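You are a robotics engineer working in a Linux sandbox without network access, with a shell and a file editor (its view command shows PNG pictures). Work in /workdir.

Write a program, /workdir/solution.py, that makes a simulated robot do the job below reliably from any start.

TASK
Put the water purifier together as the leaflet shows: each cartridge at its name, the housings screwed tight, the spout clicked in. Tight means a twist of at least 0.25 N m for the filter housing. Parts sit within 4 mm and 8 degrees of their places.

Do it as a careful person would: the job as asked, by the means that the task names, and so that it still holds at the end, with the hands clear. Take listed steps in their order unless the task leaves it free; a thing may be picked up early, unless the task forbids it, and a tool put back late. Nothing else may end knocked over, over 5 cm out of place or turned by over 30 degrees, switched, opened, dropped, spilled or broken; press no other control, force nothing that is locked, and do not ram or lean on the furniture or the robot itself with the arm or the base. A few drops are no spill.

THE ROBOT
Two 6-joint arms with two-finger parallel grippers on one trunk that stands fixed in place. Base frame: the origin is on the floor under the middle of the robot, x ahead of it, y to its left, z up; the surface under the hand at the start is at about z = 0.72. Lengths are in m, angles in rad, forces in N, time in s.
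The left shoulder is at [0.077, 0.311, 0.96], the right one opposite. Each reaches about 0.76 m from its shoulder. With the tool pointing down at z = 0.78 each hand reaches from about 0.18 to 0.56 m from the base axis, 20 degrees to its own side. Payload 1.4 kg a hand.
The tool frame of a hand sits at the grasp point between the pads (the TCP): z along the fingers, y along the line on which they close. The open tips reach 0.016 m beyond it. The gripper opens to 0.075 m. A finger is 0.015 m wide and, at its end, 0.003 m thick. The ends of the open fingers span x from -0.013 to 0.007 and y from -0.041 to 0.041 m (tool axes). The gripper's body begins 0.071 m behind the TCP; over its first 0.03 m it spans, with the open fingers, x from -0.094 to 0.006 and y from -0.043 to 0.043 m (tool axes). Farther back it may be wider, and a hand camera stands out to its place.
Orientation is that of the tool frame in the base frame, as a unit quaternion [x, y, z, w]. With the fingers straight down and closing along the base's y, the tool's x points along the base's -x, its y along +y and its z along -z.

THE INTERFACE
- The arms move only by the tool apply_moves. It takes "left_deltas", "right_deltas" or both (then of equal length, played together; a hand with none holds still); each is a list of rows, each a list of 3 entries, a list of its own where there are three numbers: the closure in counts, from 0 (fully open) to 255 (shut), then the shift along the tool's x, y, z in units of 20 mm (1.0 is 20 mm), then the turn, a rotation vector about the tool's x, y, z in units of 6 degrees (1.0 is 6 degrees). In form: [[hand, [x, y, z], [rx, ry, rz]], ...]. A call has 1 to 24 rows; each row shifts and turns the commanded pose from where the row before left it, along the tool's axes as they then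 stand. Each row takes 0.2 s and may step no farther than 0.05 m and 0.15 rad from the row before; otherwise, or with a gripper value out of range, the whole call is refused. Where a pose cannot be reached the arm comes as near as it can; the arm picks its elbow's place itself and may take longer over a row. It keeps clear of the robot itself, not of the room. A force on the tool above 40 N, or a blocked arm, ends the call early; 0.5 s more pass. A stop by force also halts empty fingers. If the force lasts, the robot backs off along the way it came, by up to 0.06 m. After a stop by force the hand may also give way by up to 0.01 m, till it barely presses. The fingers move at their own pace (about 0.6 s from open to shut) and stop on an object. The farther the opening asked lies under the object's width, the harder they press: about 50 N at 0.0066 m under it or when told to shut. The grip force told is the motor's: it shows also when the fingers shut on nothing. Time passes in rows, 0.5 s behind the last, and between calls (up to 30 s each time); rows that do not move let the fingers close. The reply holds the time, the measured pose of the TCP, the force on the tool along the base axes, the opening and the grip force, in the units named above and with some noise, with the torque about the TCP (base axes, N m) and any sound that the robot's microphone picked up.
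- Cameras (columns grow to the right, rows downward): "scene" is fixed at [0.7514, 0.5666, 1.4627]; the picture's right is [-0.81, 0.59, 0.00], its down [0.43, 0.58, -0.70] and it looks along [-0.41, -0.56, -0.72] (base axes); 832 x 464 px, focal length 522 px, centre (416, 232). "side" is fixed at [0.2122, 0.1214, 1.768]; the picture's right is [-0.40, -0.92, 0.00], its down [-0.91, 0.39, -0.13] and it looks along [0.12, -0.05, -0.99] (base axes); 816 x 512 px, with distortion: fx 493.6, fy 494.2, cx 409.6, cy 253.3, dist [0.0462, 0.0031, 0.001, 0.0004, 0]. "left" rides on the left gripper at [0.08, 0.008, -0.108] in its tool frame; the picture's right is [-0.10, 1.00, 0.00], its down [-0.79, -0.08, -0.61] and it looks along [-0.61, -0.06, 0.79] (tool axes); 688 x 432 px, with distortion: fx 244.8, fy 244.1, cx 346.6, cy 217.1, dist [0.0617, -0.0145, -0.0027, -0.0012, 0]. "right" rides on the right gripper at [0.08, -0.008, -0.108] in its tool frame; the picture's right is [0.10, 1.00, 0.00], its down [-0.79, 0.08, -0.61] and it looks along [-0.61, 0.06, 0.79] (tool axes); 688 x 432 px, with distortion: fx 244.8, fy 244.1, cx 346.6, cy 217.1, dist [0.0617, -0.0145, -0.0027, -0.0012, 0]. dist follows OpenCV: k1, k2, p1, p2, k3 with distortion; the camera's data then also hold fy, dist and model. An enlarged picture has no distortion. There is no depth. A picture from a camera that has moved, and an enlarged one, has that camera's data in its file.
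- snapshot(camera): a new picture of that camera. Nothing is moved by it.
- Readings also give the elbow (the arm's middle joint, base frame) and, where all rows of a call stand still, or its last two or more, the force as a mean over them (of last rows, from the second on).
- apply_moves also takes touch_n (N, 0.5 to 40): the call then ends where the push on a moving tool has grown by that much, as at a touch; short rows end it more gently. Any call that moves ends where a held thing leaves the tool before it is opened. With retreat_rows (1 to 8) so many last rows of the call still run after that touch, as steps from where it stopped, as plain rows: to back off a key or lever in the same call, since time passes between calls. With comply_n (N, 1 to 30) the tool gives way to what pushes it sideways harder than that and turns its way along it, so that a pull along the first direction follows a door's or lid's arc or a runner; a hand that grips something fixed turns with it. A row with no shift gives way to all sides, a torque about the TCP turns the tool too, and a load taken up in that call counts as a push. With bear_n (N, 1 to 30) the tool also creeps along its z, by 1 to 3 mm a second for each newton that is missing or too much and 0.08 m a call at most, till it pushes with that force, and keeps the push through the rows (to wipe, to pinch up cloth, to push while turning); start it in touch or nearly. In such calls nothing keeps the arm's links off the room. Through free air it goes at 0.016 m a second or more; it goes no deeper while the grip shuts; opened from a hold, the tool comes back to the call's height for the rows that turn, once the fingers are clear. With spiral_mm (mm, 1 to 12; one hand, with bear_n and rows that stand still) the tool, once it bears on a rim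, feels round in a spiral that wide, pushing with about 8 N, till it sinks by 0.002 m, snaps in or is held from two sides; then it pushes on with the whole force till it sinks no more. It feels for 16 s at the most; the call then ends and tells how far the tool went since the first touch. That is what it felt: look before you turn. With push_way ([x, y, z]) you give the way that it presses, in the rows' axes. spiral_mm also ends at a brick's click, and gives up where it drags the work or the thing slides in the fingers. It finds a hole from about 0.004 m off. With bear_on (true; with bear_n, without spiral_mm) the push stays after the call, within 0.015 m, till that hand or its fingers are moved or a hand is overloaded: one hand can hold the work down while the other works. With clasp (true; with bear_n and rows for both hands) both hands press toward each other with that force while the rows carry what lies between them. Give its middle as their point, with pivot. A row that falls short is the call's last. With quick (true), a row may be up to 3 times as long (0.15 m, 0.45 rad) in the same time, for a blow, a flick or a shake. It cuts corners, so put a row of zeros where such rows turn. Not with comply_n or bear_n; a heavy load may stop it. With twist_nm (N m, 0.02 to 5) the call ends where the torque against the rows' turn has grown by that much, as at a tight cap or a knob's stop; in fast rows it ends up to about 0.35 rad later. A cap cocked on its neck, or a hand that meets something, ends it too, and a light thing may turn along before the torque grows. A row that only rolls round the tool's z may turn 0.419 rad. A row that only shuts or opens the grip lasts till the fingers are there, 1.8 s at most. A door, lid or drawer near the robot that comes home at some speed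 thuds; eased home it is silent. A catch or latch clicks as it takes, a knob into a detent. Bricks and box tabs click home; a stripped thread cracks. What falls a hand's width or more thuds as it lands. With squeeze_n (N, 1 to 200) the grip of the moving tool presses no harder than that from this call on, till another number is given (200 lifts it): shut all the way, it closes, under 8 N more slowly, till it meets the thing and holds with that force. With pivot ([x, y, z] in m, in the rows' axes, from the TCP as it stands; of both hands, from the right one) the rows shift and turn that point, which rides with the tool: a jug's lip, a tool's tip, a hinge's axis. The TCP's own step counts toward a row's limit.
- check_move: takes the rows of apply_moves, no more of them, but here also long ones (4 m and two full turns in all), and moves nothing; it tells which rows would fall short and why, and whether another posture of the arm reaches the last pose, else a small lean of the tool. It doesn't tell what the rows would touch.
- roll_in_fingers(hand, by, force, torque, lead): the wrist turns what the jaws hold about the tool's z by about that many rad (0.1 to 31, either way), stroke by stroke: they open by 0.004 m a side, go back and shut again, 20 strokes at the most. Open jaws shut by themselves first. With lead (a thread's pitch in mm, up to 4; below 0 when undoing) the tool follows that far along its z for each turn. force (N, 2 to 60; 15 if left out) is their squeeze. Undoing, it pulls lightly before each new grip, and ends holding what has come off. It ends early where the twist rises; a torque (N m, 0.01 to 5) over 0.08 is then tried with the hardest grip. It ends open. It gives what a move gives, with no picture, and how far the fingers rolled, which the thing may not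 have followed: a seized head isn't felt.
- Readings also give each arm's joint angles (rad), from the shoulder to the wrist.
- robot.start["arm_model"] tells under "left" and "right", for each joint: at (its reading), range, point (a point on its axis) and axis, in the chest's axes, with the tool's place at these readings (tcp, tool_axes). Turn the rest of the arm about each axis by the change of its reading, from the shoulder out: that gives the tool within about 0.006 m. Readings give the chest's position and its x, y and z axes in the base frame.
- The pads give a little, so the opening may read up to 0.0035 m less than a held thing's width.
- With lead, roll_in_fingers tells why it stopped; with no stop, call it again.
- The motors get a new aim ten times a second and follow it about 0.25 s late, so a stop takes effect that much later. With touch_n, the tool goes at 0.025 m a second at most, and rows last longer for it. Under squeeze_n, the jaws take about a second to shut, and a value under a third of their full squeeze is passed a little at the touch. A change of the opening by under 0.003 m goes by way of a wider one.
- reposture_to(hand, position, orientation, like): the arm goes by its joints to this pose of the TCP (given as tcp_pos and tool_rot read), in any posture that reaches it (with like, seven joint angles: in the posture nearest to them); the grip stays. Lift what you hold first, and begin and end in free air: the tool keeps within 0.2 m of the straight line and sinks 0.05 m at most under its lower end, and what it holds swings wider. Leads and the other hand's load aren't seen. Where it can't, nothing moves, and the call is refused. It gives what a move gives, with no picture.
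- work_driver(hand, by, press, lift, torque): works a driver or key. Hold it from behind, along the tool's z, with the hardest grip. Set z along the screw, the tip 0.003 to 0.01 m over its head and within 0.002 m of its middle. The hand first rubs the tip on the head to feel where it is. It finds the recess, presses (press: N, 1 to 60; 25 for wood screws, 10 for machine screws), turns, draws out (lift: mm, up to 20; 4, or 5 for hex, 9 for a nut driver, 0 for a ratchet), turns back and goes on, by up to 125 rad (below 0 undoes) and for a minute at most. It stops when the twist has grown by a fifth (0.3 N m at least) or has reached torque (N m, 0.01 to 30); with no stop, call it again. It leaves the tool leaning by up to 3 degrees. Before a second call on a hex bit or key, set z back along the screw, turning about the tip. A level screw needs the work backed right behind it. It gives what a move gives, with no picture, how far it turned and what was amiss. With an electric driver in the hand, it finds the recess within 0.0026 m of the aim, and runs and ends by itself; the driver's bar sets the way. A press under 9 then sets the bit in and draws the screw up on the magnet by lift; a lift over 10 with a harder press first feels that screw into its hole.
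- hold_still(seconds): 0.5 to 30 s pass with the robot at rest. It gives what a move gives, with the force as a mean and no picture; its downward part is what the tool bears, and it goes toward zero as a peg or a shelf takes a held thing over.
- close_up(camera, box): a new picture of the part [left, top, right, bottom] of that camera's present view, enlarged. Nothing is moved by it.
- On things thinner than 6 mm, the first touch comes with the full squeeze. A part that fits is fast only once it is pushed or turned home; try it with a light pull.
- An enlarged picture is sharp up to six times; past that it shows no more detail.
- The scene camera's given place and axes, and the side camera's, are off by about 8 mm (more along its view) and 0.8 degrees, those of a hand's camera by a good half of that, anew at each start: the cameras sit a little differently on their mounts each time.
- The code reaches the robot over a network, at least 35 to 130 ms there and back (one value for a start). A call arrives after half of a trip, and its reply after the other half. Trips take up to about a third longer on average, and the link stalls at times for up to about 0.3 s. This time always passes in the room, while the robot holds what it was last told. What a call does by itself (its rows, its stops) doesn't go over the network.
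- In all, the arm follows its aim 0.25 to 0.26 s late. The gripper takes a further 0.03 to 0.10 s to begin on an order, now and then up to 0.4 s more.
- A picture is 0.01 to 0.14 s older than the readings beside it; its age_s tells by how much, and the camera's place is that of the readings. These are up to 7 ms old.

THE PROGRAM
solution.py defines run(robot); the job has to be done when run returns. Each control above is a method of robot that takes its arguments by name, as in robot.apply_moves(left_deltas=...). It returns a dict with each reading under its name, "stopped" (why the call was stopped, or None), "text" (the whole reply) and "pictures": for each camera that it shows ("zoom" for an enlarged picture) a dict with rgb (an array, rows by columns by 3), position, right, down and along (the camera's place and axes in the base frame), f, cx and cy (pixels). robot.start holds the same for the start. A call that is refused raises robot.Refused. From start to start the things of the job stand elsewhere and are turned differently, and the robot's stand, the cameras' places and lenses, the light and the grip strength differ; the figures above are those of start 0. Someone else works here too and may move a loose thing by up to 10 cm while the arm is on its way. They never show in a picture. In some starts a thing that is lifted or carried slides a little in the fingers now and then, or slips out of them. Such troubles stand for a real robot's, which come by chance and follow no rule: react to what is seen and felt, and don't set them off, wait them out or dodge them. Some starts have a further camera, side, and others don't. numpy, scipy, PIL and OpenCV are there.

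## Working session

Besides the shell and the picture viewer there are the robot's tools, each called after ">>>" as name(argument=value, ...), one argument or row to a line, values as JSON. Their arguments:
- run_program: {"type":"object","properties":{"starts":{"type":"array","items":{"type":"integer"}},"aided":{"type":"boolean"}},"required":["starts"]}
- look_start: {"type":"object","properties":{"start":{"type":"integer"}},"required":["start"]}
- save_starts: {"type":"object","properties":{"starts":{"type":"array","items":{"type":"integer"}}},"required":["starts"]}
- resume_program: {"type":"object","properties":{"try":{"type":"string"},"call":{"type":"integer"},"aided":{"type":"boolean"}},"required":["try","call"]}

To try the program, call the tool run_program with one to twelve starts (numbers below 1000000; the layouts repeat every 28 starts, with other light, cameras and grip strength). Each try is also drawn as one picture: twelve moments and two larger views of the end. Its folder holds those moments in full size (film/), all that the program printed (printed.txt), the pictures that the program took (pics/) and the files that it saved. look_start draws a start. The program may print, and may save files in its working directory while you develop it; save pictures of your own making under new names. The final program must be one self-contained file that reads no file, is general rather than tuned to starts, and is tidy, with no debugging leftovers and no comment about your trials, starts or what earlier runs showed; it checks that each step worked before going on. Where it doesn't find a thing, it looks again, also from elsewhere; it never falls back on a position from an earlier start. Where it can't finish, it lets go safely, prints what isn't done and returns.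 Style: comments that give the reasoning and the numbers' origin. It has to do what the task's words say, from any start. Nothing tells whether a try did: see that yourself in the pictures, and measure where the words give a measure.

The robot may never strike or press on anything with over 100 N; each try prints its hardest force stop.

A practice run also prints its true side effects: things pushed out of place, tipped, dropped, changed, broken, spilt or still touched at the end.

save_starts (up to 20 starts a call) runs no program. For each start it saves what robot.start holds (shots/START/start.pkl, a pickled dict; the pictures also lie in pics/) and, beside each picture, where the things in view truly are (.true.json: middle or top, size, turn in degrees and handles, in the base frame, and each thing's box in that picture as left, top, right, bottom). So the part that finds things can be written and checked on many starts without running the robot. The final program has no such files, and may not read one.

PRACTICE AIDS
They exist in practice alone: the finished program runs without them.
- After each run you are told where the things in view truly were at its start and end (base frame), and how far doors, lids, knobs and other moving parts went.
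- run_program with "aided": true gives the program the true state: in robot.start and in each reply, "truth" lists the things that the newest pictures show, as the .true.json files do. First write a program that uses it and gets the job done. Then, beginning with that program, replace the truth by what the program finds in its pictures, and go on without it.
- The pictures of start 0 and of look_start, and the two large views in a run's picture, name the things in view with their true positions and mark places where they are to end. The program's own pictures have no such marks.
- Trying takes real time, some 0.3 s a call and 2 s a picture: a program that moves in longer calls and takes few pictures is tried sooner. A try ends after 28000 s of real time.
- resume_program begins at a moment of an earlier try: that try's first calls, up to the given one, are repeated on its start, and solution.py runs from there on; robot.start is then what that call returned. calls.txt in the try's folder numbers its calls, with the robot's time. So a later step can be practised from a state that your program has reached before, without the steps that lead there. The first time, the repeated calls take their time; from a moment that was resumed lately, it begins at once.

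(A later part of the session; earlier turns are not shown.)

```bash
cd /workdir; cat src/20_shapes.py
```

```text
# ---------------------------------------------------------------- shapes
# A shape lists the edges that an eye sees of it: points, tangents, outward normals, and the step
# in log RGB that is expected across the edge on the way out (zero: any step will do). Sizes were
# measured by fitting these models to enlarged pictures.

LIGHTER = unit([1, 1, 1])
ANY_STEP = np.zeros(3)
# Edge points lie four pixels apart; a view is close if that is less than this (m).
CLOSE = 0.0012


def circle(radius, height, spacing, centre=(0, 0)):
    count = int(np.clip(2 * math.pi * radius / spacing, 10, 72))
    angle = (np.arange(count) + 0.5) * 2 * math.pi / count
    out = np.stack([np.cos(angle), np.sin(angle), 0 * angle], 1)
    return np.array([*centre, height]) + radius * out, cross(Z, out), out


def line(start, end, normal, spacing):
    start, end = np.asarray(start, float), np.asarray(end, float)
    count = int(np.clip(length(end - start) / spacing, 1, 40))
    points = start + np.outer((np.arange(count) + 0.5) / count, end - start)
    return points, np.tile(unit(end - start), (count, 1)), np.tile(normal, (count, 1))


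def joined(parts):
    """parts: (points, tangents, normals), colour step, and which of the points count."""
    rows = [np.hstack([*edge, np.tile(step, (len(edge[0]), 1))])[keep] for edge, step, keep in parts]
    return np.split(np.vstack(rows), 4, axis=1)


ALL = slice(None)


def pierces(eye, points, solids, near, far, bore=0.0):
    """Whether the sight lines meet a tube (radius, bottom, top) on the z axis, between the shares
    near and far of the way to the points."""
    ray = points - eye
    rise = np.where(np.abs(ray[:, 2]) < 1e-9, 1e-9, ray[:, 2])
    closest = -(ray[:, :2] @ eye[:2]) / ((ray[:, :2] ** 2).sum(1) + 1e-12)

    def off_axis(share):
        return np.hypot(*(eye[:2] + share[:, None] * ray[:, :2]).T)

    hit = np.zeros(len(points), bool)
    for radius, bottom, top in solids:
        a, b = (bottom - eye[2]) / rise, (top - eye[2]) / rise
        first, last = np.maximum(np.minimum(a, b), near), np.minimum(np.maximum(a, b), far)
        meets = (first < last) & (off_axis(np.clip(closest, first, last)) < radius)
        hit |= meets & (np.maximum(off_axis(first), off_axis(last)) > bore) if bore else meets
    return hit


def flanks(eye, radius, bottom, top, spacing):
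    """The two straight lines in the outline of a cylinder."""
    away = math.hypot(eye[0], eye[1])
    outs = [about_z(heading(eye) + way * math.acos(radius / away))[:, 0] for way in (-1, 1) if away > radius]
    return [line(out * radius + Z * bottom, out * radius + Z * top, out, spacing) for out in outs]


def rim(eye, spacing, radius, height, chamfer, up, outward=1):
    """A cylinder's rim, and the part of it over which the sight line grazes."""
    points, tangents, out = circle(radius, height, spacing)
    out = out * outward
    sideways, endways = ((eye - points) * out).sum(1), (eye[2] - height) * up
    normals = unit(out * abs(endways) + Z * up * np.abs(sideways)[:, None])
    steep = (np.abs(sideways) < abs(endways))[:, None]
    return (points - chamfer * np.where(steep, Z * up, out), tangents, normals), sideways * endways < 0


def block(frame, half_x, half_y, bottom, top, radius=0.0):
    """An obstacle: a prism on the frame's z axis over an oblong that is widened by the radius."""
    return frame, (half_x, half_y, bottom, top, radius)


class Lathe:
    """A stack of cylinders (radius, bottom, top) with chamfered rims; z = 0 is its foot.

    outline is the colour step across its outline; marks are circles (radius, height) drawn on it,
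    details those that show only in a close view. plain is the share of its edge points at which a
    good fit finds an edge.
    """

    bore, plain = 0.0, 0.85

    def __init__(self, solids, chamfers, outline, marks=(), details=()):
        self.solids, self.chamfers, self.outline, self.marks, self.details = solids, chamfers, outline, marks, details
        self.radius, self.height = max(solid[0] for solid in solids), solids[-1][2]
        self.middle, self.reach = Z * self.height / 2, math.hypot(self.radius, self.height / 2)

    def blocks(self, at):
        return [block(at, 0, 0, bottom, top, radius) for radius, bottom, top in self.solids]

    def distance(self, eye):
        return length(eye - self.middle)

    def screens(self, at):
        """What hides other things in a picture."""
        return [(at, self.solids, self.bore)]

    def balls(self):
        inset = min(0.6 * self.radius, self.height / 2)
        heights = np.linspace(inset, self.height - inset, math.ceil(self.height / self.radius))
        return np.array([[0, 0, z, self.radius] for z in heights])

    def stance(self, tilt, yaw, floor):
        """Its pose at rest on a floor, with the axis tilted towards the heading yaw and the middle over the origin."""
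        rot = about_z(yaw) @ about_y(tilt)
        lowest = min(z * math.cos(tilt) - radius * math.sin(tilt) for radius, *ends in self.solids for z in ends)
        return pose(rot, Z * (floor - lowest) - rot @ self.middle * [1, 1, 0])

    def probes(self):
        """Points well inside it, and points just outside."""
        inside, outside = [], [[-0.012 * Z, (self.height + 0.012) * Z]]
        for z in np.linspace(0.005, self.height - 0.005, 4):
            radius = next(radius for radius, bottom, top in self.solids if z <= top)
            inside.append(circle(0.6 * radius, z, 1)[0][::3])
            outside.append(circle(radius + 0.011, z, 1)[0][::2])
        return np.vstack(inside), np.vstack(outside)

    def edges(self, eye, spacing):
        parts = []
        for (radius, bottom, top), chamfer in zip(self.solids, self.chamfers):
            found = [rim(eye, spacing, radius, height, chamfer, up) for height, up in ((bottom, -1), (top, 1))
                     if (radius, height) not in self.marks]
            if top - bottom > 0.005:
                found += [(edge, True) for edge in flanks(eye, radius, bottom + 0.001, top - 0.001, spacing)]
            for edge, grazed in found:
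                clear = ~pierces(eye, edge[0] + 0.0012 * edge[2], self.solids, 0, 9)
                parts.append((edge, self.outline, grazed & clear))
        for radius, height in [*self.marks, *self.details * (spacing < CLOSE)]:
            edge = circle(radius, height, spacing)
            off = 0.0003 * edge[2] + Z * 0.0003 * np.sign(height - self.middle[2])
            parts.append((edge, ANY_STEP, ~pierces(eye, edge[0] + off, self.solids, 0, 1)))
        return joined(parts)


class Hoop(Lathe):
    """A seal ring: its bore is part of its outline."""

    def __init__(self, bore, *arguments):
        super().__init__(*arguments)
        self.bore = bore

    def balls(self):
        return np.column_stack([circle(self.bore - 0.003, self.height / 2, 1)[0], [0.008] * 10])

    def probes(self):
        return (circle((self.bore + self.radius) / 2, self.height / 2, 0.01)[0],
                np.vstack([circle(radius, self.height / 2, 1)[0] for radius in (0.012, 0.04)]))

    def edges(self, eye, spacing):
        rims = [rim(eye, spacing, radius, height, self.chamfers[0], up, outward)
                for radius, outward in ((self.radius, 1), (self.bore, -1))
                for height, up in ((0, -1), (self.height, 1))]
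        return joined([(edge, self.outline, grazed) for edge, grazed in rims])


class Spout(Lathe):
    """Stem and sleeve on the z axis, and a tube that arches over towards -y. Only its edges
    between the heights low and high are fitted."""

    tube, arch, shank, tail, plain = 0.004, 0.028, 0.169, 0.012, 0.75

    def __init__(self, low=-1.0, high=1.0):
        super().__init__([(0.005, 0, 0.018), (0.009, 0.018, 0.048)], [0.0005, 0.0015], ANY_STEP)
        self.height, self.middle, self.reach = self.shank + self.arch + self.tube, Z * 0.12, 0.12
        self.low, self.high = low, high

    def blocks(self, at):
        return super().blocks(at) + [
            block(at, 0, 0, 0, self.shank, self.tube),
            block(at @ pose(at=-Y * self.arch), 0, self.arch, self.shank - self.tail, self.height, self.tube)]

    def balls(self):
        points = np.vstack([np.outer(np.arange(0.005, 0.05, 0.012), Z), next(self.centre_line(0.012))])
        return np.column_stack([points, [self.radius] * len(points)])

    def probes(self):
        shank = np.outer(np.arange(0.03, self.shank, 0.012), Z)
        return shank, np.vstack([circle(0.016, z, 1)[0][::2] for z in shank[::2, 2]])

    def centre_line(self, spacing):
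        """Points and tangents of the tube."""
        angle = np.arange(0, math.pi, max(spacing, 0.002) / self.arch)
        out = np.stack([0 * angle, np.cos(angle), np.sin(angle)], 1)
        top, end = Z * self.shank, Z * self.shank - Y * 2 * self.arch
        pieces = [line(Z * (self.solids[-1][2] + 0.004), top, X, spacing)[:2],
                  (top + self.arch * (out - Y), cross(X, out)), line(end, end - Z * self.tail, X, spacing)[:2]]
        return map(np.vstack, zip(*pieces))

    def edges(self, eye, spacing):
        points, tangents = self.centre_line(spacing)
        sight = eye - points
        out = unit(cross(tangents, sight))
        # Where the tube runs along the line of sight it has no clear outline.
        across = np.abs((unit(sight) * tangents).sum(1)) < 0.97
        tube = joined([((points + way * self.tube * out, tangents, way * out), ANY_STEP, across) for way in (-1, 1)])
        # The chamfer on top of the sleeve is its plainest feature.
        radius, _, top = self.solids[-1]
        collar = joined([(circle(radius - inset, top - 0.0015 + inset, spacing * 0.6), ANY_STEP, ALL) for inset in (0, 0.0015)])
        columns = [np.vstack(three) for three in zip(super().edges(eye, spacing), collar, tube)]
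        points, to_tail = columns[0], Y * 2 * self.arch
        keep = (points[:, 2] > self.low) & (points[:, 2] < self.high)
        keep &= ~pierces(eye, points, [(self.tube + 0.0005, top + 0.004, self.shank)], 0, 0.96)
        keep &= ~pierces(eye + to_tail, points + to_tail, [(self.tube + 0.001, self.shank - self.tail - 0.003, self.shank + 0.01)], 0, 0.8)
        return [column[keep] for column in columns]


class StoredSpout(Spout):
    """The spout as it comes: its stem in a square block, sagging towards the arch."""

    half_width, deep, sag = 0.02, 0.019, 0.023

    def __init__(self):
        super().__init__(low=0.02)

    def stance(self, tilt, yaw, floor):
        return upright(0, 0, TABLE + 0.013, yaw) @ pose(about_x(self.sag))

    def blocks(self, at):
        return super().blocks(at) + [block(at, self.half_width, self.half_width, -0.005, self.deep)]

    def edges(self, eye, spacing):
        sides = []
        for rot in about_x(-self.sag) @ about_z(np.arange(4) * math.pi / 2):
            ends = [rot @ [self.half_width, way * 0.9 * self.half_width, self.deep] for way in (-1, 1)]
            edge = line(*ends, rot[:, 0], spacing * 0.6)
            sides.append((edge, ANY_STEP, ~pierces(eye, edge[0], self.solids + [(self.tube, 0, self.shank)], 0, 1)))
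        return [np.vstack(pair) for pair in zip(super().edges(eye, spacing), joined(sides))]


class Base:
    """Origin in the middle of the footprint, x towards the spout's socket, the labels at -y."""

    half_length, half_width, corner, bevel, top = 0.1397, 0.0547, 0.0186, 0.0029, 0.03
    necks = [(-0.098, 0.008), (-0.014, 0.008), (0.07, 0.008)]
    neck_radius, neck_bore, neck_chamfer, neck_top, neck_floor = 0.02352, 0.01935, 0.001, 0.044, 0.0311
    peg_radius, peg_top = 0.005, 0.05
    socket, socket_radius, socket_bore, socket_top = (0.1219, 0.032), 0.0095, 0.00607, 0.0499
    squares, square_half = [(-0.04495, -0.03995), (0.03905, -0.03995)], (0.0052, 0.00683)
    middle, reach, plain = Z * top, 0.15, 0.85
    to_wood = unit([0.5, -0.1, -0.85])

    def distance(self, eye):
        return 1.4 * abs(eye[2] - self.top)

    def screens(self, at):
        posts = [(centre, self.neck_radius, self.neck_top) for centre in self.necks]
        posts.append((self.socket, self.socket_radius, self.socket_top))
        return [(at @ upright(*centre, 0), [(radius, self.top, top)], 0) for centre, radius, top in posts]

    def blocks(self, at):
        slab = block(at, self.half_length - self.corner, self.half_width - self.corner, 0, self.top, self.corner)
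        return [slab] + [block(where, 0, 0, low, high, radius) for where, [(radius, low, high)], _ in self.screens(at)]

    def neck_edges(self, eye, spacing):
        """Edges of a neck at the origin. Its chamfer and inner parts count only in a close view."""
        close = spacing < CLOSE
        lighter = ANY_STEP if close else LIGHTER
        points, tangents, out = circle(self.neck_bore + self.neck_chamfer, self.neck_top, spacing)
        slope = self.neck_chamfer * (out + Z)
        shown = (unit(eye - points) * (Z - out)).sum(1) * self.neck_chamfer / spacing
        wide = shown > 0.6
        parts = [(circle(self.neck_radius, self.neck_top, spacing), -lighter, ALL),
                 ((points - slope * ((shown > 0) & ~wide)[:, None] / 2, tangents, out), lighter, ALL),
                 ((points - slope, tangents, out), ANY_STEP, wide)]
        if close:
            wall, peg = [(self.neck_radius, 0, self.neck_top)], [(self.peg_radius + 0.0005, 0, self.peg_top)]
            floor = circle(self.neck_bore, self.neck_floor, spacing)
            parts.append((floor, ANY_STEP, ~pierces(eye, floor[0] - 0.0005 * floor[2], wall, 0, 1, self.neck_bore)
                          & ~pierces(eye, floor[0], peg, 0, 1)))
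            parts += [(edge, ANY_STEP, ~pierces(eye, edge[0], wall, 0, 1, self.neck_bore))
                      for edge in flanks(eye, self.peg_radius, self.neck_floor + 0.003, self.peg_top - 0.003, spacing)]
            parts += [(edge, ANY_STEP, ALL)
                      for edge in flanks(eye, self.neck_radius, self.top + 0.003, self.neck_top - 0.001, spacing)]
        return parts

    def edges(self, eye, spacing):
        parts = []
        for centre in np.column_stack([self.necks, np.zeros(3)]):
            for (points, *ways), step, keep in self.neck_edges(eye - centre, spacing):
                parts.append(((points + centre, *ways), step, keep))
        for radius in (self.socket_radius, self.socket_bore):
            parts.append((circle(radius, self.socket_top, spacing / 2, self.socket), ANY_STEP, ALL))
        for (x, y), way in itertools.product(self.squares, (-1, 1)):
            middle, wide, deep = np.array([x, y, self.top]), X * self.square_half[0], Y * self.square_half[1]
            for out, along in ((wide * way, deep * 0.8), (deep * way, wide * 0.8)):
                parts.append((line(middle + out - along, middle + out + along, unit(out), spacing / 2), LIGHTER, ALL))
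        # The far sides of the top show against the table; the near ones fade into the wall.
        long, wide = self.half_length - self.corner, self.half_width - self.corner
        points, tangents, out = circle(self.corner, 0, spacing)
        border = [(points + np.sign(out) * [long, wide, 0], tangents, out)]
        for way in (-1, 1):
            border.append(line([-long, way * self.half_width, 0], [long, way * self.half_width, 0], way * Y, spacing))
            border.append(line([way * self.half_length, -wide, 0], [way * self.half_length, wide, 0], way * X, spacing))
        for points, tangents, out in border:
            core = points - out * self.bevel + Z * (self.top - self.bevel)
            sideways, above = ((eye - core) * out).sum(1), eye[2] - self.top
            normals = unit(out * above - Z * sideways[:, None])
            parts.append(((core + self.bevel * normals, tangents, normals), self.to_wood, sideways < 0))
        return joined(parts)


class Leaflet:
    """An A3 sheet that leans back on a stand; origin in the middle of its lower edge, y to the back."""

    sheet, radius = pose(about_x(-0.468)), 0.2

    def blocks(self, at):
        return [block(at @ self.sheet @ pose(at=Y * 0.04), 0.21, 0.04, -0.02, 0.302, 0.004)]

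    def probes(self):
        """The drawings of its two rows of panels; its blank lower strip and the table beside it."""
        drawings = [[x + dx, 0, z] for x in (-0.152, -0.051, 0.051, 0.152) for dx in (-0.025, 0, 0.025)
                    for z in (0.055, 0.08, 0.19)]
        blank = [[x, 0, z] for x in (-0.235, 0.235) for z in (0.03, 0.055, 0.08)] + [
            [x, 0, z] for x in (-0.03, 0.07, 0.13, 0.17) for z in (0.022, 0.115)]
        return carry(self.sheet, drawings), np.vstack([carry(self.sheet, blank), line([-0.2, -0.02, 0], [0.2, -0.02, 0], Z, 0.04)[0]])


class Fingers:
    """Both fingers in the tool frame; y counts outwards from a finger's pad."""

    outer = np.array([[0.006, 0.002, 0.0145], [0.006, 0.007, -0.0123], [0.0061, 0.0224, -0.0488]])
    inner = np.array([[-0.0023, -0.0002, 0.0156], [-0.0122, -0.0004, 0.0069], [-0.0428, 0.0013, -0.0287]])
    end = np.array([[0.005, 0.0003, 0.0154], [0.005, 0.0013, 0.0154]])
    root = np.array([[0.006, 0.0245, -0.062], [0.006, 0.0245, -0.072], [-0.03, 0.024, -0.08], [-0.08, 0.002, -0.062]])
    middle = np.zeros(3)

    def __init__(self, opening):
        self.opening = opening

    def distance(self, eye):
        return length(eye)

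    def placed(self, points, way):
        return (points + Y * self.opening / 2) * [1, way, 1]

    def edges(self, eye, spacing):
        parts = []
        for way in (-1, 1):
            for points, normal in ((self.outer, Y * way), (self.inner, -X - Y * way), (self.end, Z)):
                points = self.placed(points, way)
                for start, end in zip(points, points[1:]):
                    dense = spacing if normal is not Z else 0.0003
                    parts.append((line(start, end, unit(normal), dense), LIGHTER, ALL))
        return joined(parts)

    def outlines(self):
        """Polygons that cover the hand as its camera sees it."""
        polygon = np.vstack([self.end, self.outer, self.root, self.inner[::-1]])
        body = np.array([[0.006, -0.05, -0.058], [0.006, 0.05, -0.058], [0.006, 0.05, -0.13], [0.006, -0.05, -0.13]])
        return [self.placed(polygon, -1), self.placed(polygon, 1), body]


BASE, LEAFLET = Base(), Leaflet()
RING = Hoop(0.02415, [(0.0277, 0, 0.005)], [0.00075], unit([-1, 1, 0]))
PLUG = Lathe([(0.005, 0, 0.011), (0.014, 0.011, 0.0142), (0.00735, 0.0142, 0.0274)], [0.0007, 0.0003, 0.0013],
             unit([-1, -1, 2]), details=[(0.00605, 0.0274)])
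HOUSING = Lathe([(0.027, 0, 0.0154), (0.0258, 0.0154, 0.1159), (0.0255, 0.1159, 0.1283), (0.0223, 0.1283, 0.132)],
                [0.0002, 0, 0, 0], unit([1, 0, -1]),
                [(0.027, 0.0154), (0.0255, 0.1159), (0.0255, 0.1283), (0.0223, 0.132)])
SPOUT, STORED_SPOUT, SPOUT_FOOT = Spout(), StoredSpout(), Spout(high=0.11)


def cartridge(outline, cap=0.01794, body=0.0174, deep=0.0059, bore=0.0064):
    """Its end caps are glossy and mirror the room, so no colour step is expected at their rims."""
    marks = [(cap, 0), (cap, deep), (cap, 0.1 - deep), (cap, 0.1), (bore, 0), (bore, 0.1)]
    return Lathe([(cap, 0, deep), (body, deep, 0.1 - deep), (cap, 0.1 - deep, 0.1)], [0] * 3, outline, marks)


CARTRIDGES = {"sediment": cartridge(ANY_STEP), "carbon": cartridge(LIGHTER),
              "mineral": cartridge(unit([1, -1, 0]))}
```

```bash
cd /workdir; cat src/50_find.py; cat tools/mock.py; cat off.py
```

```text
# ---------------------------------------------------------------- finding things

def spread_of(turns, shifts):
    return np.diag(np.concatenate([np.ones(3) * turns, np.ones(3) * shifts]) ** 2)


class Grid:
    """The part of the table that the arms can reach, as a raster with x down the rows."""

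    def __init__(self, pitch):
        self.pitch = pitch
        self.x, self.y = np.meshgrid(np.arange(0.16, 0.82, pitch), np.arange(-0.72, 0.72, pitch), indexing="ij")

    def warp(self, view, camera, image, height):
        """The picture as it would lie on a level plane, and where that plane is in view."""
        points = carry(inverse(camera), np.stack([self.x, self.y, np.full_like(self.x, height)], -1))
        pixels = view.pixels(points)
        return sample(image, pixels), view.shows(pixels) & (points[..., 2] > 0.05)

    def box(self, half_length, half_width, yaw, reach):
        ticks = np.arange(-math.ceil(reach / self.pitch), math.ceil(reach / self.pitch) + 1) * self.pitch
        x, y = np.meshgrid(ticks, ticks, indexing="ij")
        along, across = x * math.cos(yaw) + y * math.sin(yaw), y * math.cos(yaw) - x * math.sin(yaw)
        return ((abs(along) <= half_length) & (abs(across) <= half_width)).astype(np.float32)

    def peaks(self, scores, count, apart):
        """Best (score, layer, x, y) of a stack of score maps."""
        best, layer = scores.max(0), scores.argmax(0)
        # Near the border a part of the pattern lies off the grid.
        best[(abs(self.y) > 0.67) | (self.x < 0.18)] = -9
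        for _ in range(count):
            at = np.unravel_index(best.argmax(), best.shape)
            yield float(best[at]), layer[at], self.x[at], self.y[at]
            best[np.hypot(self.x - self.x[at], self.y - self.y[at]) < apart] = -9


def wood_colour(view, camera):
    """The table top fills most of the middle of the work space."""
    grid = Grid(0.012)
    colours, seen = grid.warp(view, camera, view.rgb, TABLE)
    seen &= (abs(grid.x - 0.4) < 0.2) & (abs(grid.y) < 0.5)
    colours = LOG[colours[seen] if seen.sum() > 50 else view.rgb[~view.hidden]]
    # Boards, shadows and parts are darker than the wood; of the rest the base is the bluer part.
    colours = colours[colours[:, 0] >= np.percentile(colours[:, 0], 45)]
    tint = colours[:, 2] - colours[:, 0]
    return np.median(colours[tint <= np.percentile(tint, 60)], 0)


def search_base(view, camera, fitted=()):
    """Find the base with the camera's pose known only to some degrees: a white oblong on wood,
    confirmed by the edges of its necks and labels. Returns a sighting or None."""
    def screens(at):
        return [screen for part in fitted for screen in part.shape.screens(at @ part.seat)]

    grid = Grid(0.008)
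    colours, seen = grid.warp(view, camera, view.blurred(2) - wood_colour(view, camera), TABLE + BASE.top)
    white = np.minimum((colours[..., 2] - colours[..., 0] - 0.1) / 0.08, (colours[..., 1] + 0.3) / 0.15)
    white = (np.clip(white, -1, 1) * seen).astype(np.float32)
    yaws, scores = np.arange(0, math.pi, math.pi / 18), []
    for yaw in yaws:
        inside = grid.box(0.135, 0.05, yaw, 0.19)
        around = grid.box(0.175, 0.09, yaw, 0.19) - grid.box(0.15, 0.065, yaw, 0.19)
        kernel = inside / inside.sum() - around / around.sum()
        scores.append(cv2.filter2D(white, -1, kernel, borderType=cv2.BORDER_CONSTANT))
    back = inverse(camera)
    for score, layer, x, y in grid.peaks(np.array(scores), 3, 0.06):
        if score < (0.3 if fitted else 0.5):
            break
        tried = []
        for twist, scale in itertools.product(np.add.outer([0, math.pi], [-0.11, 0, 0.11]).ravel(), (0.94, 1, 1.06)):
            at = back @ upright(x, y, TABLE, yaws[layer] + twist)
            tried.append(view.slide(BASE, shifted(at, at[:3, 3] * (scale - 1)), 0.035, screens(at), 14))
        fits = [view.fit(BASE, at, spread_of(0.08, 0.03), screens(at), (12, 9, 7, 5, 4, 2.5, 2))
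                for at, _ in sorted(tried, key=lambda one: -one[1])[:3]]
        fits = [fit for fit in fits if fit and fit.support > 0.82 and fit.count > 90]
        if fits:
            return max(fits, key=lambda fit: fit.count)
    return None


def soft(value, start, end):
    return np.clip((value - start) / (end - start), 0, 1)


def colour_classes(view, camera):
    """How much each pixel of the halved picture looks like each kind of thing (0 to 255), from its
    log colour against the wood's. "clear" tells which pixels count at all."""
    def halved(image):
        return cv2.resize(image, None, fx=0.5, fy=0.5, interpolation=cv2.INTER_AREA)

    image = view.blurred(0.7)
    red, green, blue = cv2.split(halved(image) - wood_colour(view, camera))
    cold, tint = blue - red, green - (red + blue) / 2
    verdant = soft(tint, 0.12, 0.25) * soft(cold, -0.1, 0.15)
    # Chrome has no colour of its own, but an upright tube of it is streaked from top to bottom.
    slope_x, slope_y = (cv2.Sobel(image[..., 1], -1, *order) / 8 for order in ((1, 0), (0, 1)))
    x, y = np.meshgrid(*(np.float32(np.arange(size) - centre) / view.f for size, centre in zip(view.size, view.centre)))
    up = camera[2, :3].tolist()
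    up_x, up_y = up[0] - x * up[2], up[1] - y * up[2]
    streaks = (abs(slope_x * up_y - slope_y * up_x) - 2.5 * abs(slope_x * up_x + slope_y * up_y)) / (np.hypot(up_x, up_y) + 1e-6)
    classes = {
        "red": cv2.dilate(soft(tint, -0.1, -0.2) * soft(cold, -0.1, -0.3), np.ones((2, 2), np.uint8)),
        "yellow": soft(tint, 0.08, 0.18) * soft(cold, -0.3, -0.55),
        "green": verdant,
        "black": soft(green, -0.75, -1.1) * soft(cold, -0.15, 0) * soft(cold, 0.85, 0.6) * (1 - verdant),
        "blue": soft(cold, 0.25, 0.45) * soft(green, -0.1, -0.35) * (1 - verdant),
        "white": soft(cold, 0.04, 0.14) * soft(cold, 0.7, 0.5) * soft(green, -0.9, -0.6) * soft(abs(tint), 0.15, 0.1),
        "chrome": soft(halved(cv2.GaussianBlur(np.clip(streaks, -0.03, 0.12), (0, 0), 2.5)), 0.003, 0.03),
        "ink": soft(halved(cv2.dilate(np.hypot(slope_x, slope_y), np.ones((5, 5), np.uint8))), 0.03, 0.08),
        "wood": soft(abs(tint), 0.14, 0.08) * soft(cold, 0.3, 0.15) * soft(cold, -0.45, -0.3) * soft(green, -0.8, -0.6),
        "clear": 1}
    # Sight lines that hardly fall pass over the whole table and tell nothing.
    clear = halved(np.float32((x * up[0] + y * up[1] + up[2] < -0.2) & ~view.hidden))
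    return {name: np.uint8(255 * share * clear) for name, share in classes.items()}


class Votes:
    """For each point over the table, the share of the views in which it has a colour. Only where
    a thing of that colour truly is do all views agree."""

    def __init__(self, views, cameras):
        self.grid, self.levels, self.views = Grid(0.004), {}, []
        for view, camera in zip(views, cameras):
            view.classes = view.classes or colour_classes(view, camera)
            lens = np.array([[view.f, 0, view.centre[0] - 0.5], [0, view.f, view.centre[1] - 0.5], [0, 0, 2]])
            self.views.append((lens @ inverse(camera)[:3], view.classes))

    def total(self, colour, height):
        grid = self.grid
        plane = np.array([[0, grid.pitch, grid.x[0, 0]], [grid.pitch, 0, grid.y[0, 0]], [0, 0, height], [0, 0, 1]])
        total = np.zeros(grid.x.shape, np.uint16)
        for projection, classes in self.views:
            total += cv2.warpPerspective(classes[colour], projection @ plane, grid.x.shape[::-1],
                                         flags=cv2.INTER_LINEAR | cv2.WARP_INVERSE_MAP)
        return total

    def level(self, colour, height):
        """A point that is in few views starts with most of a view against it."""
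        height = round(height / 0.004) * 0.004
        if ("clear", height) not in self.levels:
            self.levels["clear", height] = self.total("clear", height) + np.float32(200)
        if (colour, height) not in self.levels:
            self.levels = {key: level for key, level in self.levels.items() if key[0] in ("clear", colour)}
            self.levels[colour, height] = self.total(colour, height) / self.levels["clear", height]
        return self.levels[colour, height]

    def mean(self, colour, points):
        """Mean vote of a set of points, for each place on the grid that their x and y count from."""
        total = np.zeros(self.grid.x.shape, np.float32)
        for x, y, z in points:
            source, target = zip(*[(slice(max(by, 0), size + min(by, 0)), slice(max(-by, 0), size + min(-by, 0)))
                                   for by, size in zip((round(x / self.grid.pitch), round(y / self.grid.pitch)), total.shape)])
            total[target] += self.level(colour, z)[source]
        return total / len(points)

    def candidates(self, shape, colour, stances, count):
        """The best (score, pose) of a part: its colour inside it and none just outside."""
        inside, outside = shape.probes()
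        scores = [self.mean(colour, carry(at, inside)) - 0.7 * self.mean(colour, [
            point for point in carry(at, outside) if point[2] > TABLE - 0.003]) for at in stances]
        peaks = self.grid.peaks(np.array(scores), count, shape.radius + 0.008)
        return [(score, shifted(stances[layer], [x, y, 0])) for score, layer, x, y in peaks]

    def bare_table(self):
        """For each place on the grid, the distance to the nearest thing that is not bare table top."""
        bare = (self.level("wood", TABLE) > 0.4) & (self.level("ink", TABLE) < 0.3)
        bare = cv2.medianBlur(np.pad(bare, 1).astype(np.uint8), 3)
        return cv2.distanceTransform(bare, cv2.DIST_L2, 5)[1:-1, 1:-1] * self.grid.pitch
exec(open('/workdir/tools/lay.py').read())
import traceback
VERB='-v' in sys.argv
_n=note
LOGS=[]
def note(*a,**k):
    t=' '.join(map(_fmt,a)); LOGS.append(t)
    if VERB: print(t)
class MLink(Link):
    def __init__(s):
        st=dict(pickle.load(open('/workdir/shots/0/start.pkl','rb'))); super().__init__(types.SimpleNamespace(start=st,log=[])); s.rows=0; s.calls=0; s.turned=0; s.pics=0; s.J=None; s.low=(1,'')
    def put(s,arm,q):
        s.readings[arm.name+'_joint angles']=np.insert(q,2,0); s.readings[arm.name+'_tcp_pos']=forward(arm.side,q)[0][:3,3]
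    def call(s,name,**k): s.calls+=1
    def play(s,aims,**o):
        n=max(map(len,aims.values())); s.rows+=n; s.calls+=1+(n-1)//24; s.readings['time_s']=s.rows*.2+s.calls*.7+s.pics*.5
        for arm,own in aims.items():
            q=q0=arm.q; arm.rows(own)
            for a in own:
                lag=(FRICTION_LAG+arm.load_lag(q))*(1.5 if o.get('quick') else 1); q=np.clip(q,a-lag,a+lag)
            arm.aim=own[-1]; s.put(arm,q)
            if arm.closure==255 and s.J.tightening: s.turned-=difference(forward(arm.side,q)[0],forward(arm.side,q0)[0])[2]
            s.readings[arm.name+'_torque']=[0,0,.6 if s.turned>19 and arm.closure==255 else .1]
            s.readings[arm.name+'_opening']=s.width-.001 if arm.closure==255 else .075*(1-arm.closure/255)
            s.heard+='snap'
class V:
    def forget(s): pass
class MJob(Job):
    tightening=False
    def survey(s):
        for a in s.arms: s.link.put(a,s.chart.joints(a.side,lookout(a.side,*PARKED))); a.aim=a.q
    def picture(s,arm,points=None): s.link.pics+=1; return V()
    def look(s,arm,points,things,widely=False): s.link.pics+=1; return things
    def observe_held(s,v,p): return True
    def find_base(s,v): return True
    def inspect(s,arm,part): s.link.pics+=1; return True
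    def close_on(s,arm,part,sq): s.link.width=part.grip.width; return super().close_on(arm,part,sq)
    def find_at(s,part,seat,arm=None): s.link.pics+=1; part.mark=resting(part.shape,s.base.mark.pose@seat,.001)
    def tighten(s,seat): s.link.turned=0; s.tightening=True; super().tighten(seat); s.tightening=False
for s in [int(a) for a in sys.argv[1:] if a[0]!='-'] or LAYS:
    L=MLink(); J=load(s,MJob,L); L.J=J; t0=time.process_time(); LOGS.clear()
    try: J.work()
    except Exception: traceback.print_exc()
    print(s,'cpu %.0f time %.0f rows %d calls %d pics %d'%(time.process_time()-t0,L.readings['time_s'],L.rows,L.calls,L.pics),flush=True)
    if not VERB:
        for t in LOGS:
            if t.startswith(('SWIVEL','TROUBLE')): print('   ',t)
        P=[t.split() for t in LOGS if t.startswith('PLAN')]; print('    plans',len(P),'max cost',sorted((float(next(w for w in p if w[0].isdigit())),p[1]) for p in P)[-3:],'brush',[p[-1] for p in P if p[-1]!='0'],'orbits',[t.split()[-1] for t in LOGS if t.startswith('ORBIT')])cat: off.py: No such file or directory
```

```bash
cd /workdir; cat src/30_view.py; cat tools/off.py; ls tools exp; ls runs | tail -15; df -h . | tail -1
```

```text
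# ---------------------------------------------------------------- fitting shapes to pictures

# In log RGB an edge's step does not depend on the brightness or the colour of the light.
LOG = np.log(np.arange(256, dtype=np.float32) + 12)


def sample(image, pixels):
    """Bilinear samples at an (n, m, 2) array of pixels."""
    pixels = np.asarray(pixels, np.float32)
    return cv2.remap(image, pixels[..., 0], pixels[..., 1], cv2.INTER_LINEAR, borderMode=cv2.BORDER_REPLICATE)


def expected_part(changes, steps):
    """The part of each change in colour that goes the expected way, or its size if any way will do."""
    ones = np.ones(3, np.float32)
    return np.where(steps.any(-1), (changes * np.float32(steps)) @ ones, np.sqrt((changes * changes) @ ones))


class Sighting:
    """A shape's pose in a camera frame, and how firmly the edges hold it there.

    For another pose, root @ difference(other, pose) + offset is the misfit in standard deviations.
    support is the share of the shape's visible edge points that found an edge; count their number.
    """

    def __init__(self, found, root, offset, support, count):
        self.pose, self.root, self.offset, self.support, self.count = found, root, offset, support, count

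    def misfit(self, other):
        return self.root @ difference(other, self.pose) + self.offset

    def weighed(self, expected, spread):
        """How many standard deviations it lies from an expected pose, and the best pose between the two."""
        misfit = self.misfit(expected)
        pull = np.linalg.solve(self.root @ spread @ self.root.T + np.eye(6), misfit)
        return math.sqrt(misfit @ pull), nudged(expected, -spread @ self.root.T @ pull)


class View:
    """One picture of a hand camera."""

    def __init__(self, arm, picture):
        self.arm, self.q, self.opening = arm, arm.q, arm.opening
        rough = np.array([picture["right"], picture["down"], picture["along"]]).T
        left, _, right = np.linalg.svd(rough)
        self.mount = inverse(forward(arm.side, self.q)[0]) @ pose(left @ right, picture["position"])
        self.f, self.centre = picture["f"], np.array([picture["cx"], picture["cy"]]) - 0.5
        self.rgb = np.ascontiguousarray(picture["rgb"], np.uint8)
        self.size = np.array(self.rgb.shape[1::-1])
        self.hidden, self.classes, self.edges, self.sightings, self.play = None, None, {}, [], np.zeros(6)

    def forget(self):
        """Free the picture; the sightings stay."""
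        self.rgb = self.hidden = self.classes = self.edges = None

    def pixels(self, points):
        return self.centre + self.f * points[..., :2] / np.maximum(points[..., 2:], 1e-3)

    def blurred(self, width, rows=ALL, columns=ALL):
        return cv2.GaussianBlur(cv2.LUT(self.rgb[rows, columns], LOG), (0, 0), width)

    def probe(self, spots, width):
        """Log colours at an (n, m, 2) array of pixels, blurring only the part of the picture they span."""
        flat = spots.reshape(-1, 2)
        low = np.clip(flat.min(0) - 3 * width - 1, 0, self.size - 2).astype(int)
        high = np.clip(flat.max(0) + 3 * width + 2, low + 2, self.size).astype(int)
        return sample(self.blurred(max(width, 0.7), slice(low[1], high[1]), slice(low[0], high[0])), spots - low)

    def hide_hand(self, tool, margin):
        """Mask the gripper, given the tool's pose in the camera frame and a margin in m."""
        mask = np.zeros(self.rgb.shape[:2], np.uint8)
        for polygon in Fingers(self.opening).outlines():
            corners = np.clip(self.pixels(carry(tool, polygon)), -9000, 9000).round().astype(np.int32)
            cv2.fillPoly(mask, [corners], 1)
            cv2.polylines(mask, [corners], True, 1, int(2 * margin * self.f / length(tool[:3, 3])) + 3)
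        self.hidden = mask > 0

    def shows(self, pixels, masked=True):
        inside = ((pixels > 3) & (pixels < self.size - 4)).all(-1)
        if not masked:
            return inside
        at = np.clip(pixels.round(), 0, self.size - 1).astype(int)
        return inside & ~self.hidden[at[..., 1], at[..., 0]]

    def outline(self, shape, at, blockers, thin=1):
        """The shape's visible edge points: own coordinates, pixels, picture normals, colour steps."""
        eye = inverse(at)[:3, 3]
        # An outline hardly changes while the eye moves by a fiftieth of its distance.
        if shape not in self.edges or length(eye - self.edges[shape][0]) > 0.02 * shape.distance(eye):
            self.edges[shape] = eye, shape.edges(eye, 4 * shape.distance(eye) / self.f)
        own, tangents, normals, steps = (column[::thin] for column in self.edges[shape][1])
        points = carry(at, own)
        pixels = self.pixels(points)
        along = unit(self.pixels(points + 1e-4 * tangents @ at[:3, :3].T) - pixels)
        out = self.pixels(points + 1e-4 * normals @ at[:3, :3].T) - pixels
        across = np.stack([along[:, 1], -along[:, 0]], 1)
        across *= np.where((across * out).sum(1) < 0, -1, 1)[:, None]
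        keep = self.shows(pixels, not isinstance(shape, Fingers)) & (points[:, 2] > 0.02)
        for where, solids, bore in blockers:
            back, margin = inverse(where), 0.0003 if bore else 0.0012
            keep &= ~pierces(back[:3, 3], carry(back, points), [(r + margin, a, b) for r, a, b in solids], 0, 0.99,
                             max(bore - margin, 0))
        return own[keep], pixels[keep], across[keep], steps[keep]

    def profiles(self, pixels, across, steps, reach, pitch, blur):
        """Offsets along the normals, the slope of the expected kind there, and where it peaks."""
        offsets = np.arange(-reach - pitch, reach + 1.01 * pitch, pitch)
        along = np.stack([-across[:, 1], across[:, 0]], 1)[:, None]
        spots = pixels[:, None] + offsets[:, None] * across[:, None]
        profile = sum(np.split(self.probe(np.vstack([spots + k * along for k in (-1.2, 0, 1.2)]), blur), 3)) / 3
        slope = (profile[:, 2:] - profile[:, :-2]) / (2 * pitch)
        score = expected_part(slope, steps[:, None])
        peak = np.zeros(score.shape, bool)
        # Grain alone gives slopes of up to about 0.01 a pixel.
        peak[:, 1:-1] = (score[:, 1:-1] >= score[:, 2:]) & (score[:, 1:-1] > np.maximum(score[:, :-2], 0.012))
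        return offsets[1:-1], score, peak

    def find_edges(self, pixels, across, steps, reach):
        """Offset along each normal to the best edge of the expected kind, and whether there is one."""
        pitch = max(0.5, reach / 10)
        offsets, score, peak = self.profiles(pixels, across, steps, reach, pitch, reach / 7)
        merit = peak * np.sqrt(np.clip(score, 0, 0.25)) * np.exp(-(offsets / reach) ** 2)
        best, row = np.clip(merit.argmax(1), 1, len(offsets) - 2), np.arange(len(pixels))
        before, top, after = score[row, best - 1], score[row, best], score[row, best + 1]
        vertex = np.clip(0.5 * (before - after) / np.minimum(before - 2 * top + after, -1e-9), -1, 1)
        return offsets[best] + pitch * vertex, merit.max(1) > 0

    def vote(self, shape, at, reach, blockers=()):
        """Shift the shape by up to reach (m), also in depth, to where most of its points have an edge.

        Faint edges count like strong ones, which tells the right one among close parallel edges.
        """
        own, pixels, across, steps = self.outline(shape, at, blockers)
        if len(own) < 8:
            return at
        points = carry(at, own)
        middle = points.mean(0)
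        wide = reach * self.f / middle[2]
        ticks = np.linspace(-reach, reach, 1 + 2 * min(10, math.ceil(wide / 1.3)))
        grid = np.stack(np.meshgrid(ticks, ticks, np.linspace(-reach, reach, 5)), -1).reshape(-1, 3)
        shifts = grid[np.hypot(grid[:, 0], grid[:, 1]) <= reach] @ np.array([X, Y, unit(middle)])
        offsets, score, peak = self.profiles(pixels, across, steps, wide + 4, 0.5, 0.7)
        votes = cv2.GaussianBlur(peak * np.minimum(score / 0.04, 1), (9, 1), 2.0)
        index = np.clip((shifts @ self.pull(points, across).T - offsets[0]) * 2 + 0.5, 0, len(offsets) - 1)
        scores = votes[np.arange(len(own)), index.astype(int)].sum(1) * (1 - 0.1 * (shifts ** 2).sum(1) / reach ** 2)
        return shifted(at, shifts[scores.argmax()])

    def pull(self, points, across):
        """Pixels that edge points go along their normals for each metre that they are shifted."""
        return np.column_stack([across, -(across * points[:, :2]).sum(1) / points[:, 2]]) * self.f / points[:, 2:]

    def slide(self, shape, at, reach, blockers=(), steps_out=8):
        """Shift the shape across the picture, by up to reach (m), to where its edges fit best.

        Returns the pose and a score between -1 and 1.
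        """
        _, pixels, across, steps = self.outline(shape, at, blockers, 2)
        if len(pixels) < 8:
            return at, 0.0
        depth = carry(at, shape.middle)[2]
        pitch = max(1.0, reach * self.f / depth / steps_out)
        ticks = np.arange(-steps_out, steps_out + 1) * pitch
        shifts = np.stack(np.meshgrid(ticks, ticks), -1).reshape(-1, 2)
        shifts = shifts[np.hypot(*shifts.T) <= reach * self.f / depth + 1]
        spots, gap = np.float32(pixels + shifts[:, None]), np.float32(across * max(1.2, pitch))
        rise = np.subtract(*np.split(self.probe(np.vstack([spots + gap, spots - gap]), 0.7 * pitch), 2))
        scores = np.clip(expected_part(rise, steps) / 0.15, -1, 1).mean(1)
        best = scores.argmax()
        return shifted(at, np.append(shifts[best] * depth / self.f, 0)), float(scores[best])

    def fit(self, shape, guess, spread, blockers=(), reaches=(4, 3, 2, 2)):
        """Fit the shape's pose in the camera frame. spread: 6 x 6 covariance of the guess."""
        at, prior = guess, np.zeros((7, 7))
        # A seventh unknown is how far blur and sharpening push all edges outwards (pixels).
        prior[:6, :6], prior[6, 6], swell = np.linalg.inv(spread), 1 / 0.3 ** 2, 0.0
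        for reach in reaches:
            own, pixels, across, steps = self.outline(shape, at, blockers)
            if len(own) < 8:
                return None
            offsets, found = self.find_edges(pixels, across, steps, reach)
            targets = pixels + offsets[:, None] * across
            # Neighbouring edge points err alike, so many of them tell little more than 25 do.
            noise = 0.35 * math.sqrt(max(1.0, found.sum() / 25))
            for width in (reach / 2, reach / 4, reach / 4):
                points = carry(at, own)
                errors = ((self.pixels(points) - targets) * across).sum(1) + swell
                pull = self.pull(points, across)
                effect = np.column_stack([cross(points - at[:3, 3], pull), pull, np.ones(len(own))])
                weighted = effect * (found / (1 + (errors / width) ** 2) / noise ** 2)[:, None]
                information, slope = weighted.T @ effect, weighted.T @ errors
                step = -np.linalg.solve(information + prior, slope + prior @ np.append(difference(at, guess), swell))
                at, swell, slope = nudged(at, step[:6]), swell + step[6], slope + information @ step
        link = information[:6, 6] / (information[6, 6] + prior[6, 6])
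        slope = slope[:6] - link * (slope[6] + prior[6, 6] * swell)
        values, vectors = np.linalg.eigh(information[:6, :6] - np.outer(link, information[6, :6]))
        roots = np.sqrt(np.maximum(values, 1e-3))
        good = found & (np.abs(errors) < np.maximum(1.0, 0.00022 * self.f / points[:, 2]))
        return Sighting(at, roots[:, None] * vectors.T, vectors.T @ slope / roots, good.mean(), int(good.sum()))


import sys,glob,pickle,os,numpy as np,cv2,types,importlib.util
sys.path.insert(0,'/workdir/tools')
from mos import mosaic
from truth import things
_src=''.join(open(f).read() for f in sorted(glob.glob('/workdir/src/*.py')))+open('/workdir/tools/harness.py').read()
_f='/workdir/view/sol_%s.py'%os.path.basename(sys.argv[0]).replace('.py','').replace('-','x'); open(_f,'w').write(_src); exec(compile(_src,_f,'exec'),globals())
def getlog(run): return pickle.load(open(f'/workdir/runs/{run}/log.pkl','rb'))
def state_at(run,n):
    return next(l['res'] for l in getlog(run)[n::-1] if l and 'time_s' in l.get('res',{}))
def offline(run,name):
    r=types.SimpleNamespace(start=None,log=[]); J=restore(f'/workdir/runs/{run}/ck_{name}.pkl',r)
    n=int([l for l in open(f'/workdir/runs/{run}/notes.txt') if 'CHECKPOINT '+name+' ' in l][0].split()[0]); J.link.readings=state_at(run,n); return J
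def zooms(run):
    "call number -> picture dict"
    L=getlog(run); E=[l for l in L if l and l['name']=='close_up' and 'res' in l]
    fs=sorted(glob.glob(f'/workdir/runs/{run}/pics/*_zoom.png'),key=lambda f:int(f.split('/')[-1].split('_')[0]))[-len(E):]
    return {e['n']:(e,f) for e,f in zip(E,fs)}
class FakeArm:
    def __init__(s,st,h): s.side=SIDE[h]; s.name=h; s.link=s; s.readings=st
    reading=Arm.reading; q=Arm.q; opening=Arm.opening
def oldview(run,n,J=None,_c={}):
    if run not in _c: _c[run]=zooms(run),getlog(run)
    e,f=_c[run][0][n]; c=dict(e['res']['pictures']['zoom']); c['rgb']=cv2.imread(f)[...,::-1].copy()
    st=next(l['res'] for l in _c[run][1][n::-1] if l and 'time_s' in l.get('res',{}))
    v=View(FakeArm(st,e['args']['camera']),c); v.hide_hand(inverse(J.chart.on_hand(v) if J else v.mount),.0015 if J else .007); return v
def draw(v,items,sc=1):
    im=cv2.resize(v.rgb[...,::-1].copy(),None,fx=sc,fy=sc,interpolation=cv2.INTER_CUBIC).copy()
    for shape,at,*bl in items:
        own,px,ac,st=v.outline(shape,at,bl[0] if bl else ())
        if len(px)==0: continue
        off,ok=v.find_edges(px,ac,st,2); ok&=abs(off)<1.2
        for p,k in zip((px+.5)*sc-.5,ok): cv2.circle(im,tuple((p*8).round().astype(int).tolist()),8,(0,255,0) if k else (255,0,255),-1,cv2.LINE_AA,3)
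    return im
def crop(v,items,at,r,size=400):
    u=v.pixels(at); k=r*v.f/at[2]; sc=int(np.clip(round(size/2/k),1,6)); im=draw(v,items,sc)
    return cv2.resize(cv2.getRectSubPix(im,(int(2*k*sc),)*2,tuple(map(float,(u+.5)*sc))),(size,size),interpolation=cv2.INTER_AREA)
exp:
common.py
e1.py
e2.py
e3.py
e4.py
e5.py
full.py
g5.py
g6.py
g7.py
g8.py
guard.txt
lib0.py
lib1.py
p1.py
p2.py
p3.py
p4.py
p5.py
p6.py
p7.py
peck.py
s1.py
s2.py
short.py

tools:
a1.py
a10.py
a2.py
a3.py
a4.py
a5.py
a6.py
a7.py
a8.py
a9.py
b1.py
b2.py
b3.py
b4.py
basefit.py
bm.py
calls.py
cols.py
data.py
dev.py
ed.py
efit.py
fing.py
g1.py
g2.py
g3.py
g4.py
geo.py
harness.py
hg.py
hp.py
kin0.py
lay.py
maps.py
mk.sh
mkcal.py
mock.py
mos.py
nt.sh
off.py
pk.py
pul.py
pul2.py
replay.py
slide.py
stiff.py
sv.py
t_base.py
tm.py
truth.py
turns.py
029_start5
029_start8
029_start9
030_start0
030_start1
030_start10
030_start11
030_start12
030_start2
030_start3
030_start4
030_start5
030_start7
030_start8
030_start9
/dev/vda        252G  5.4G   76G   7% /
```

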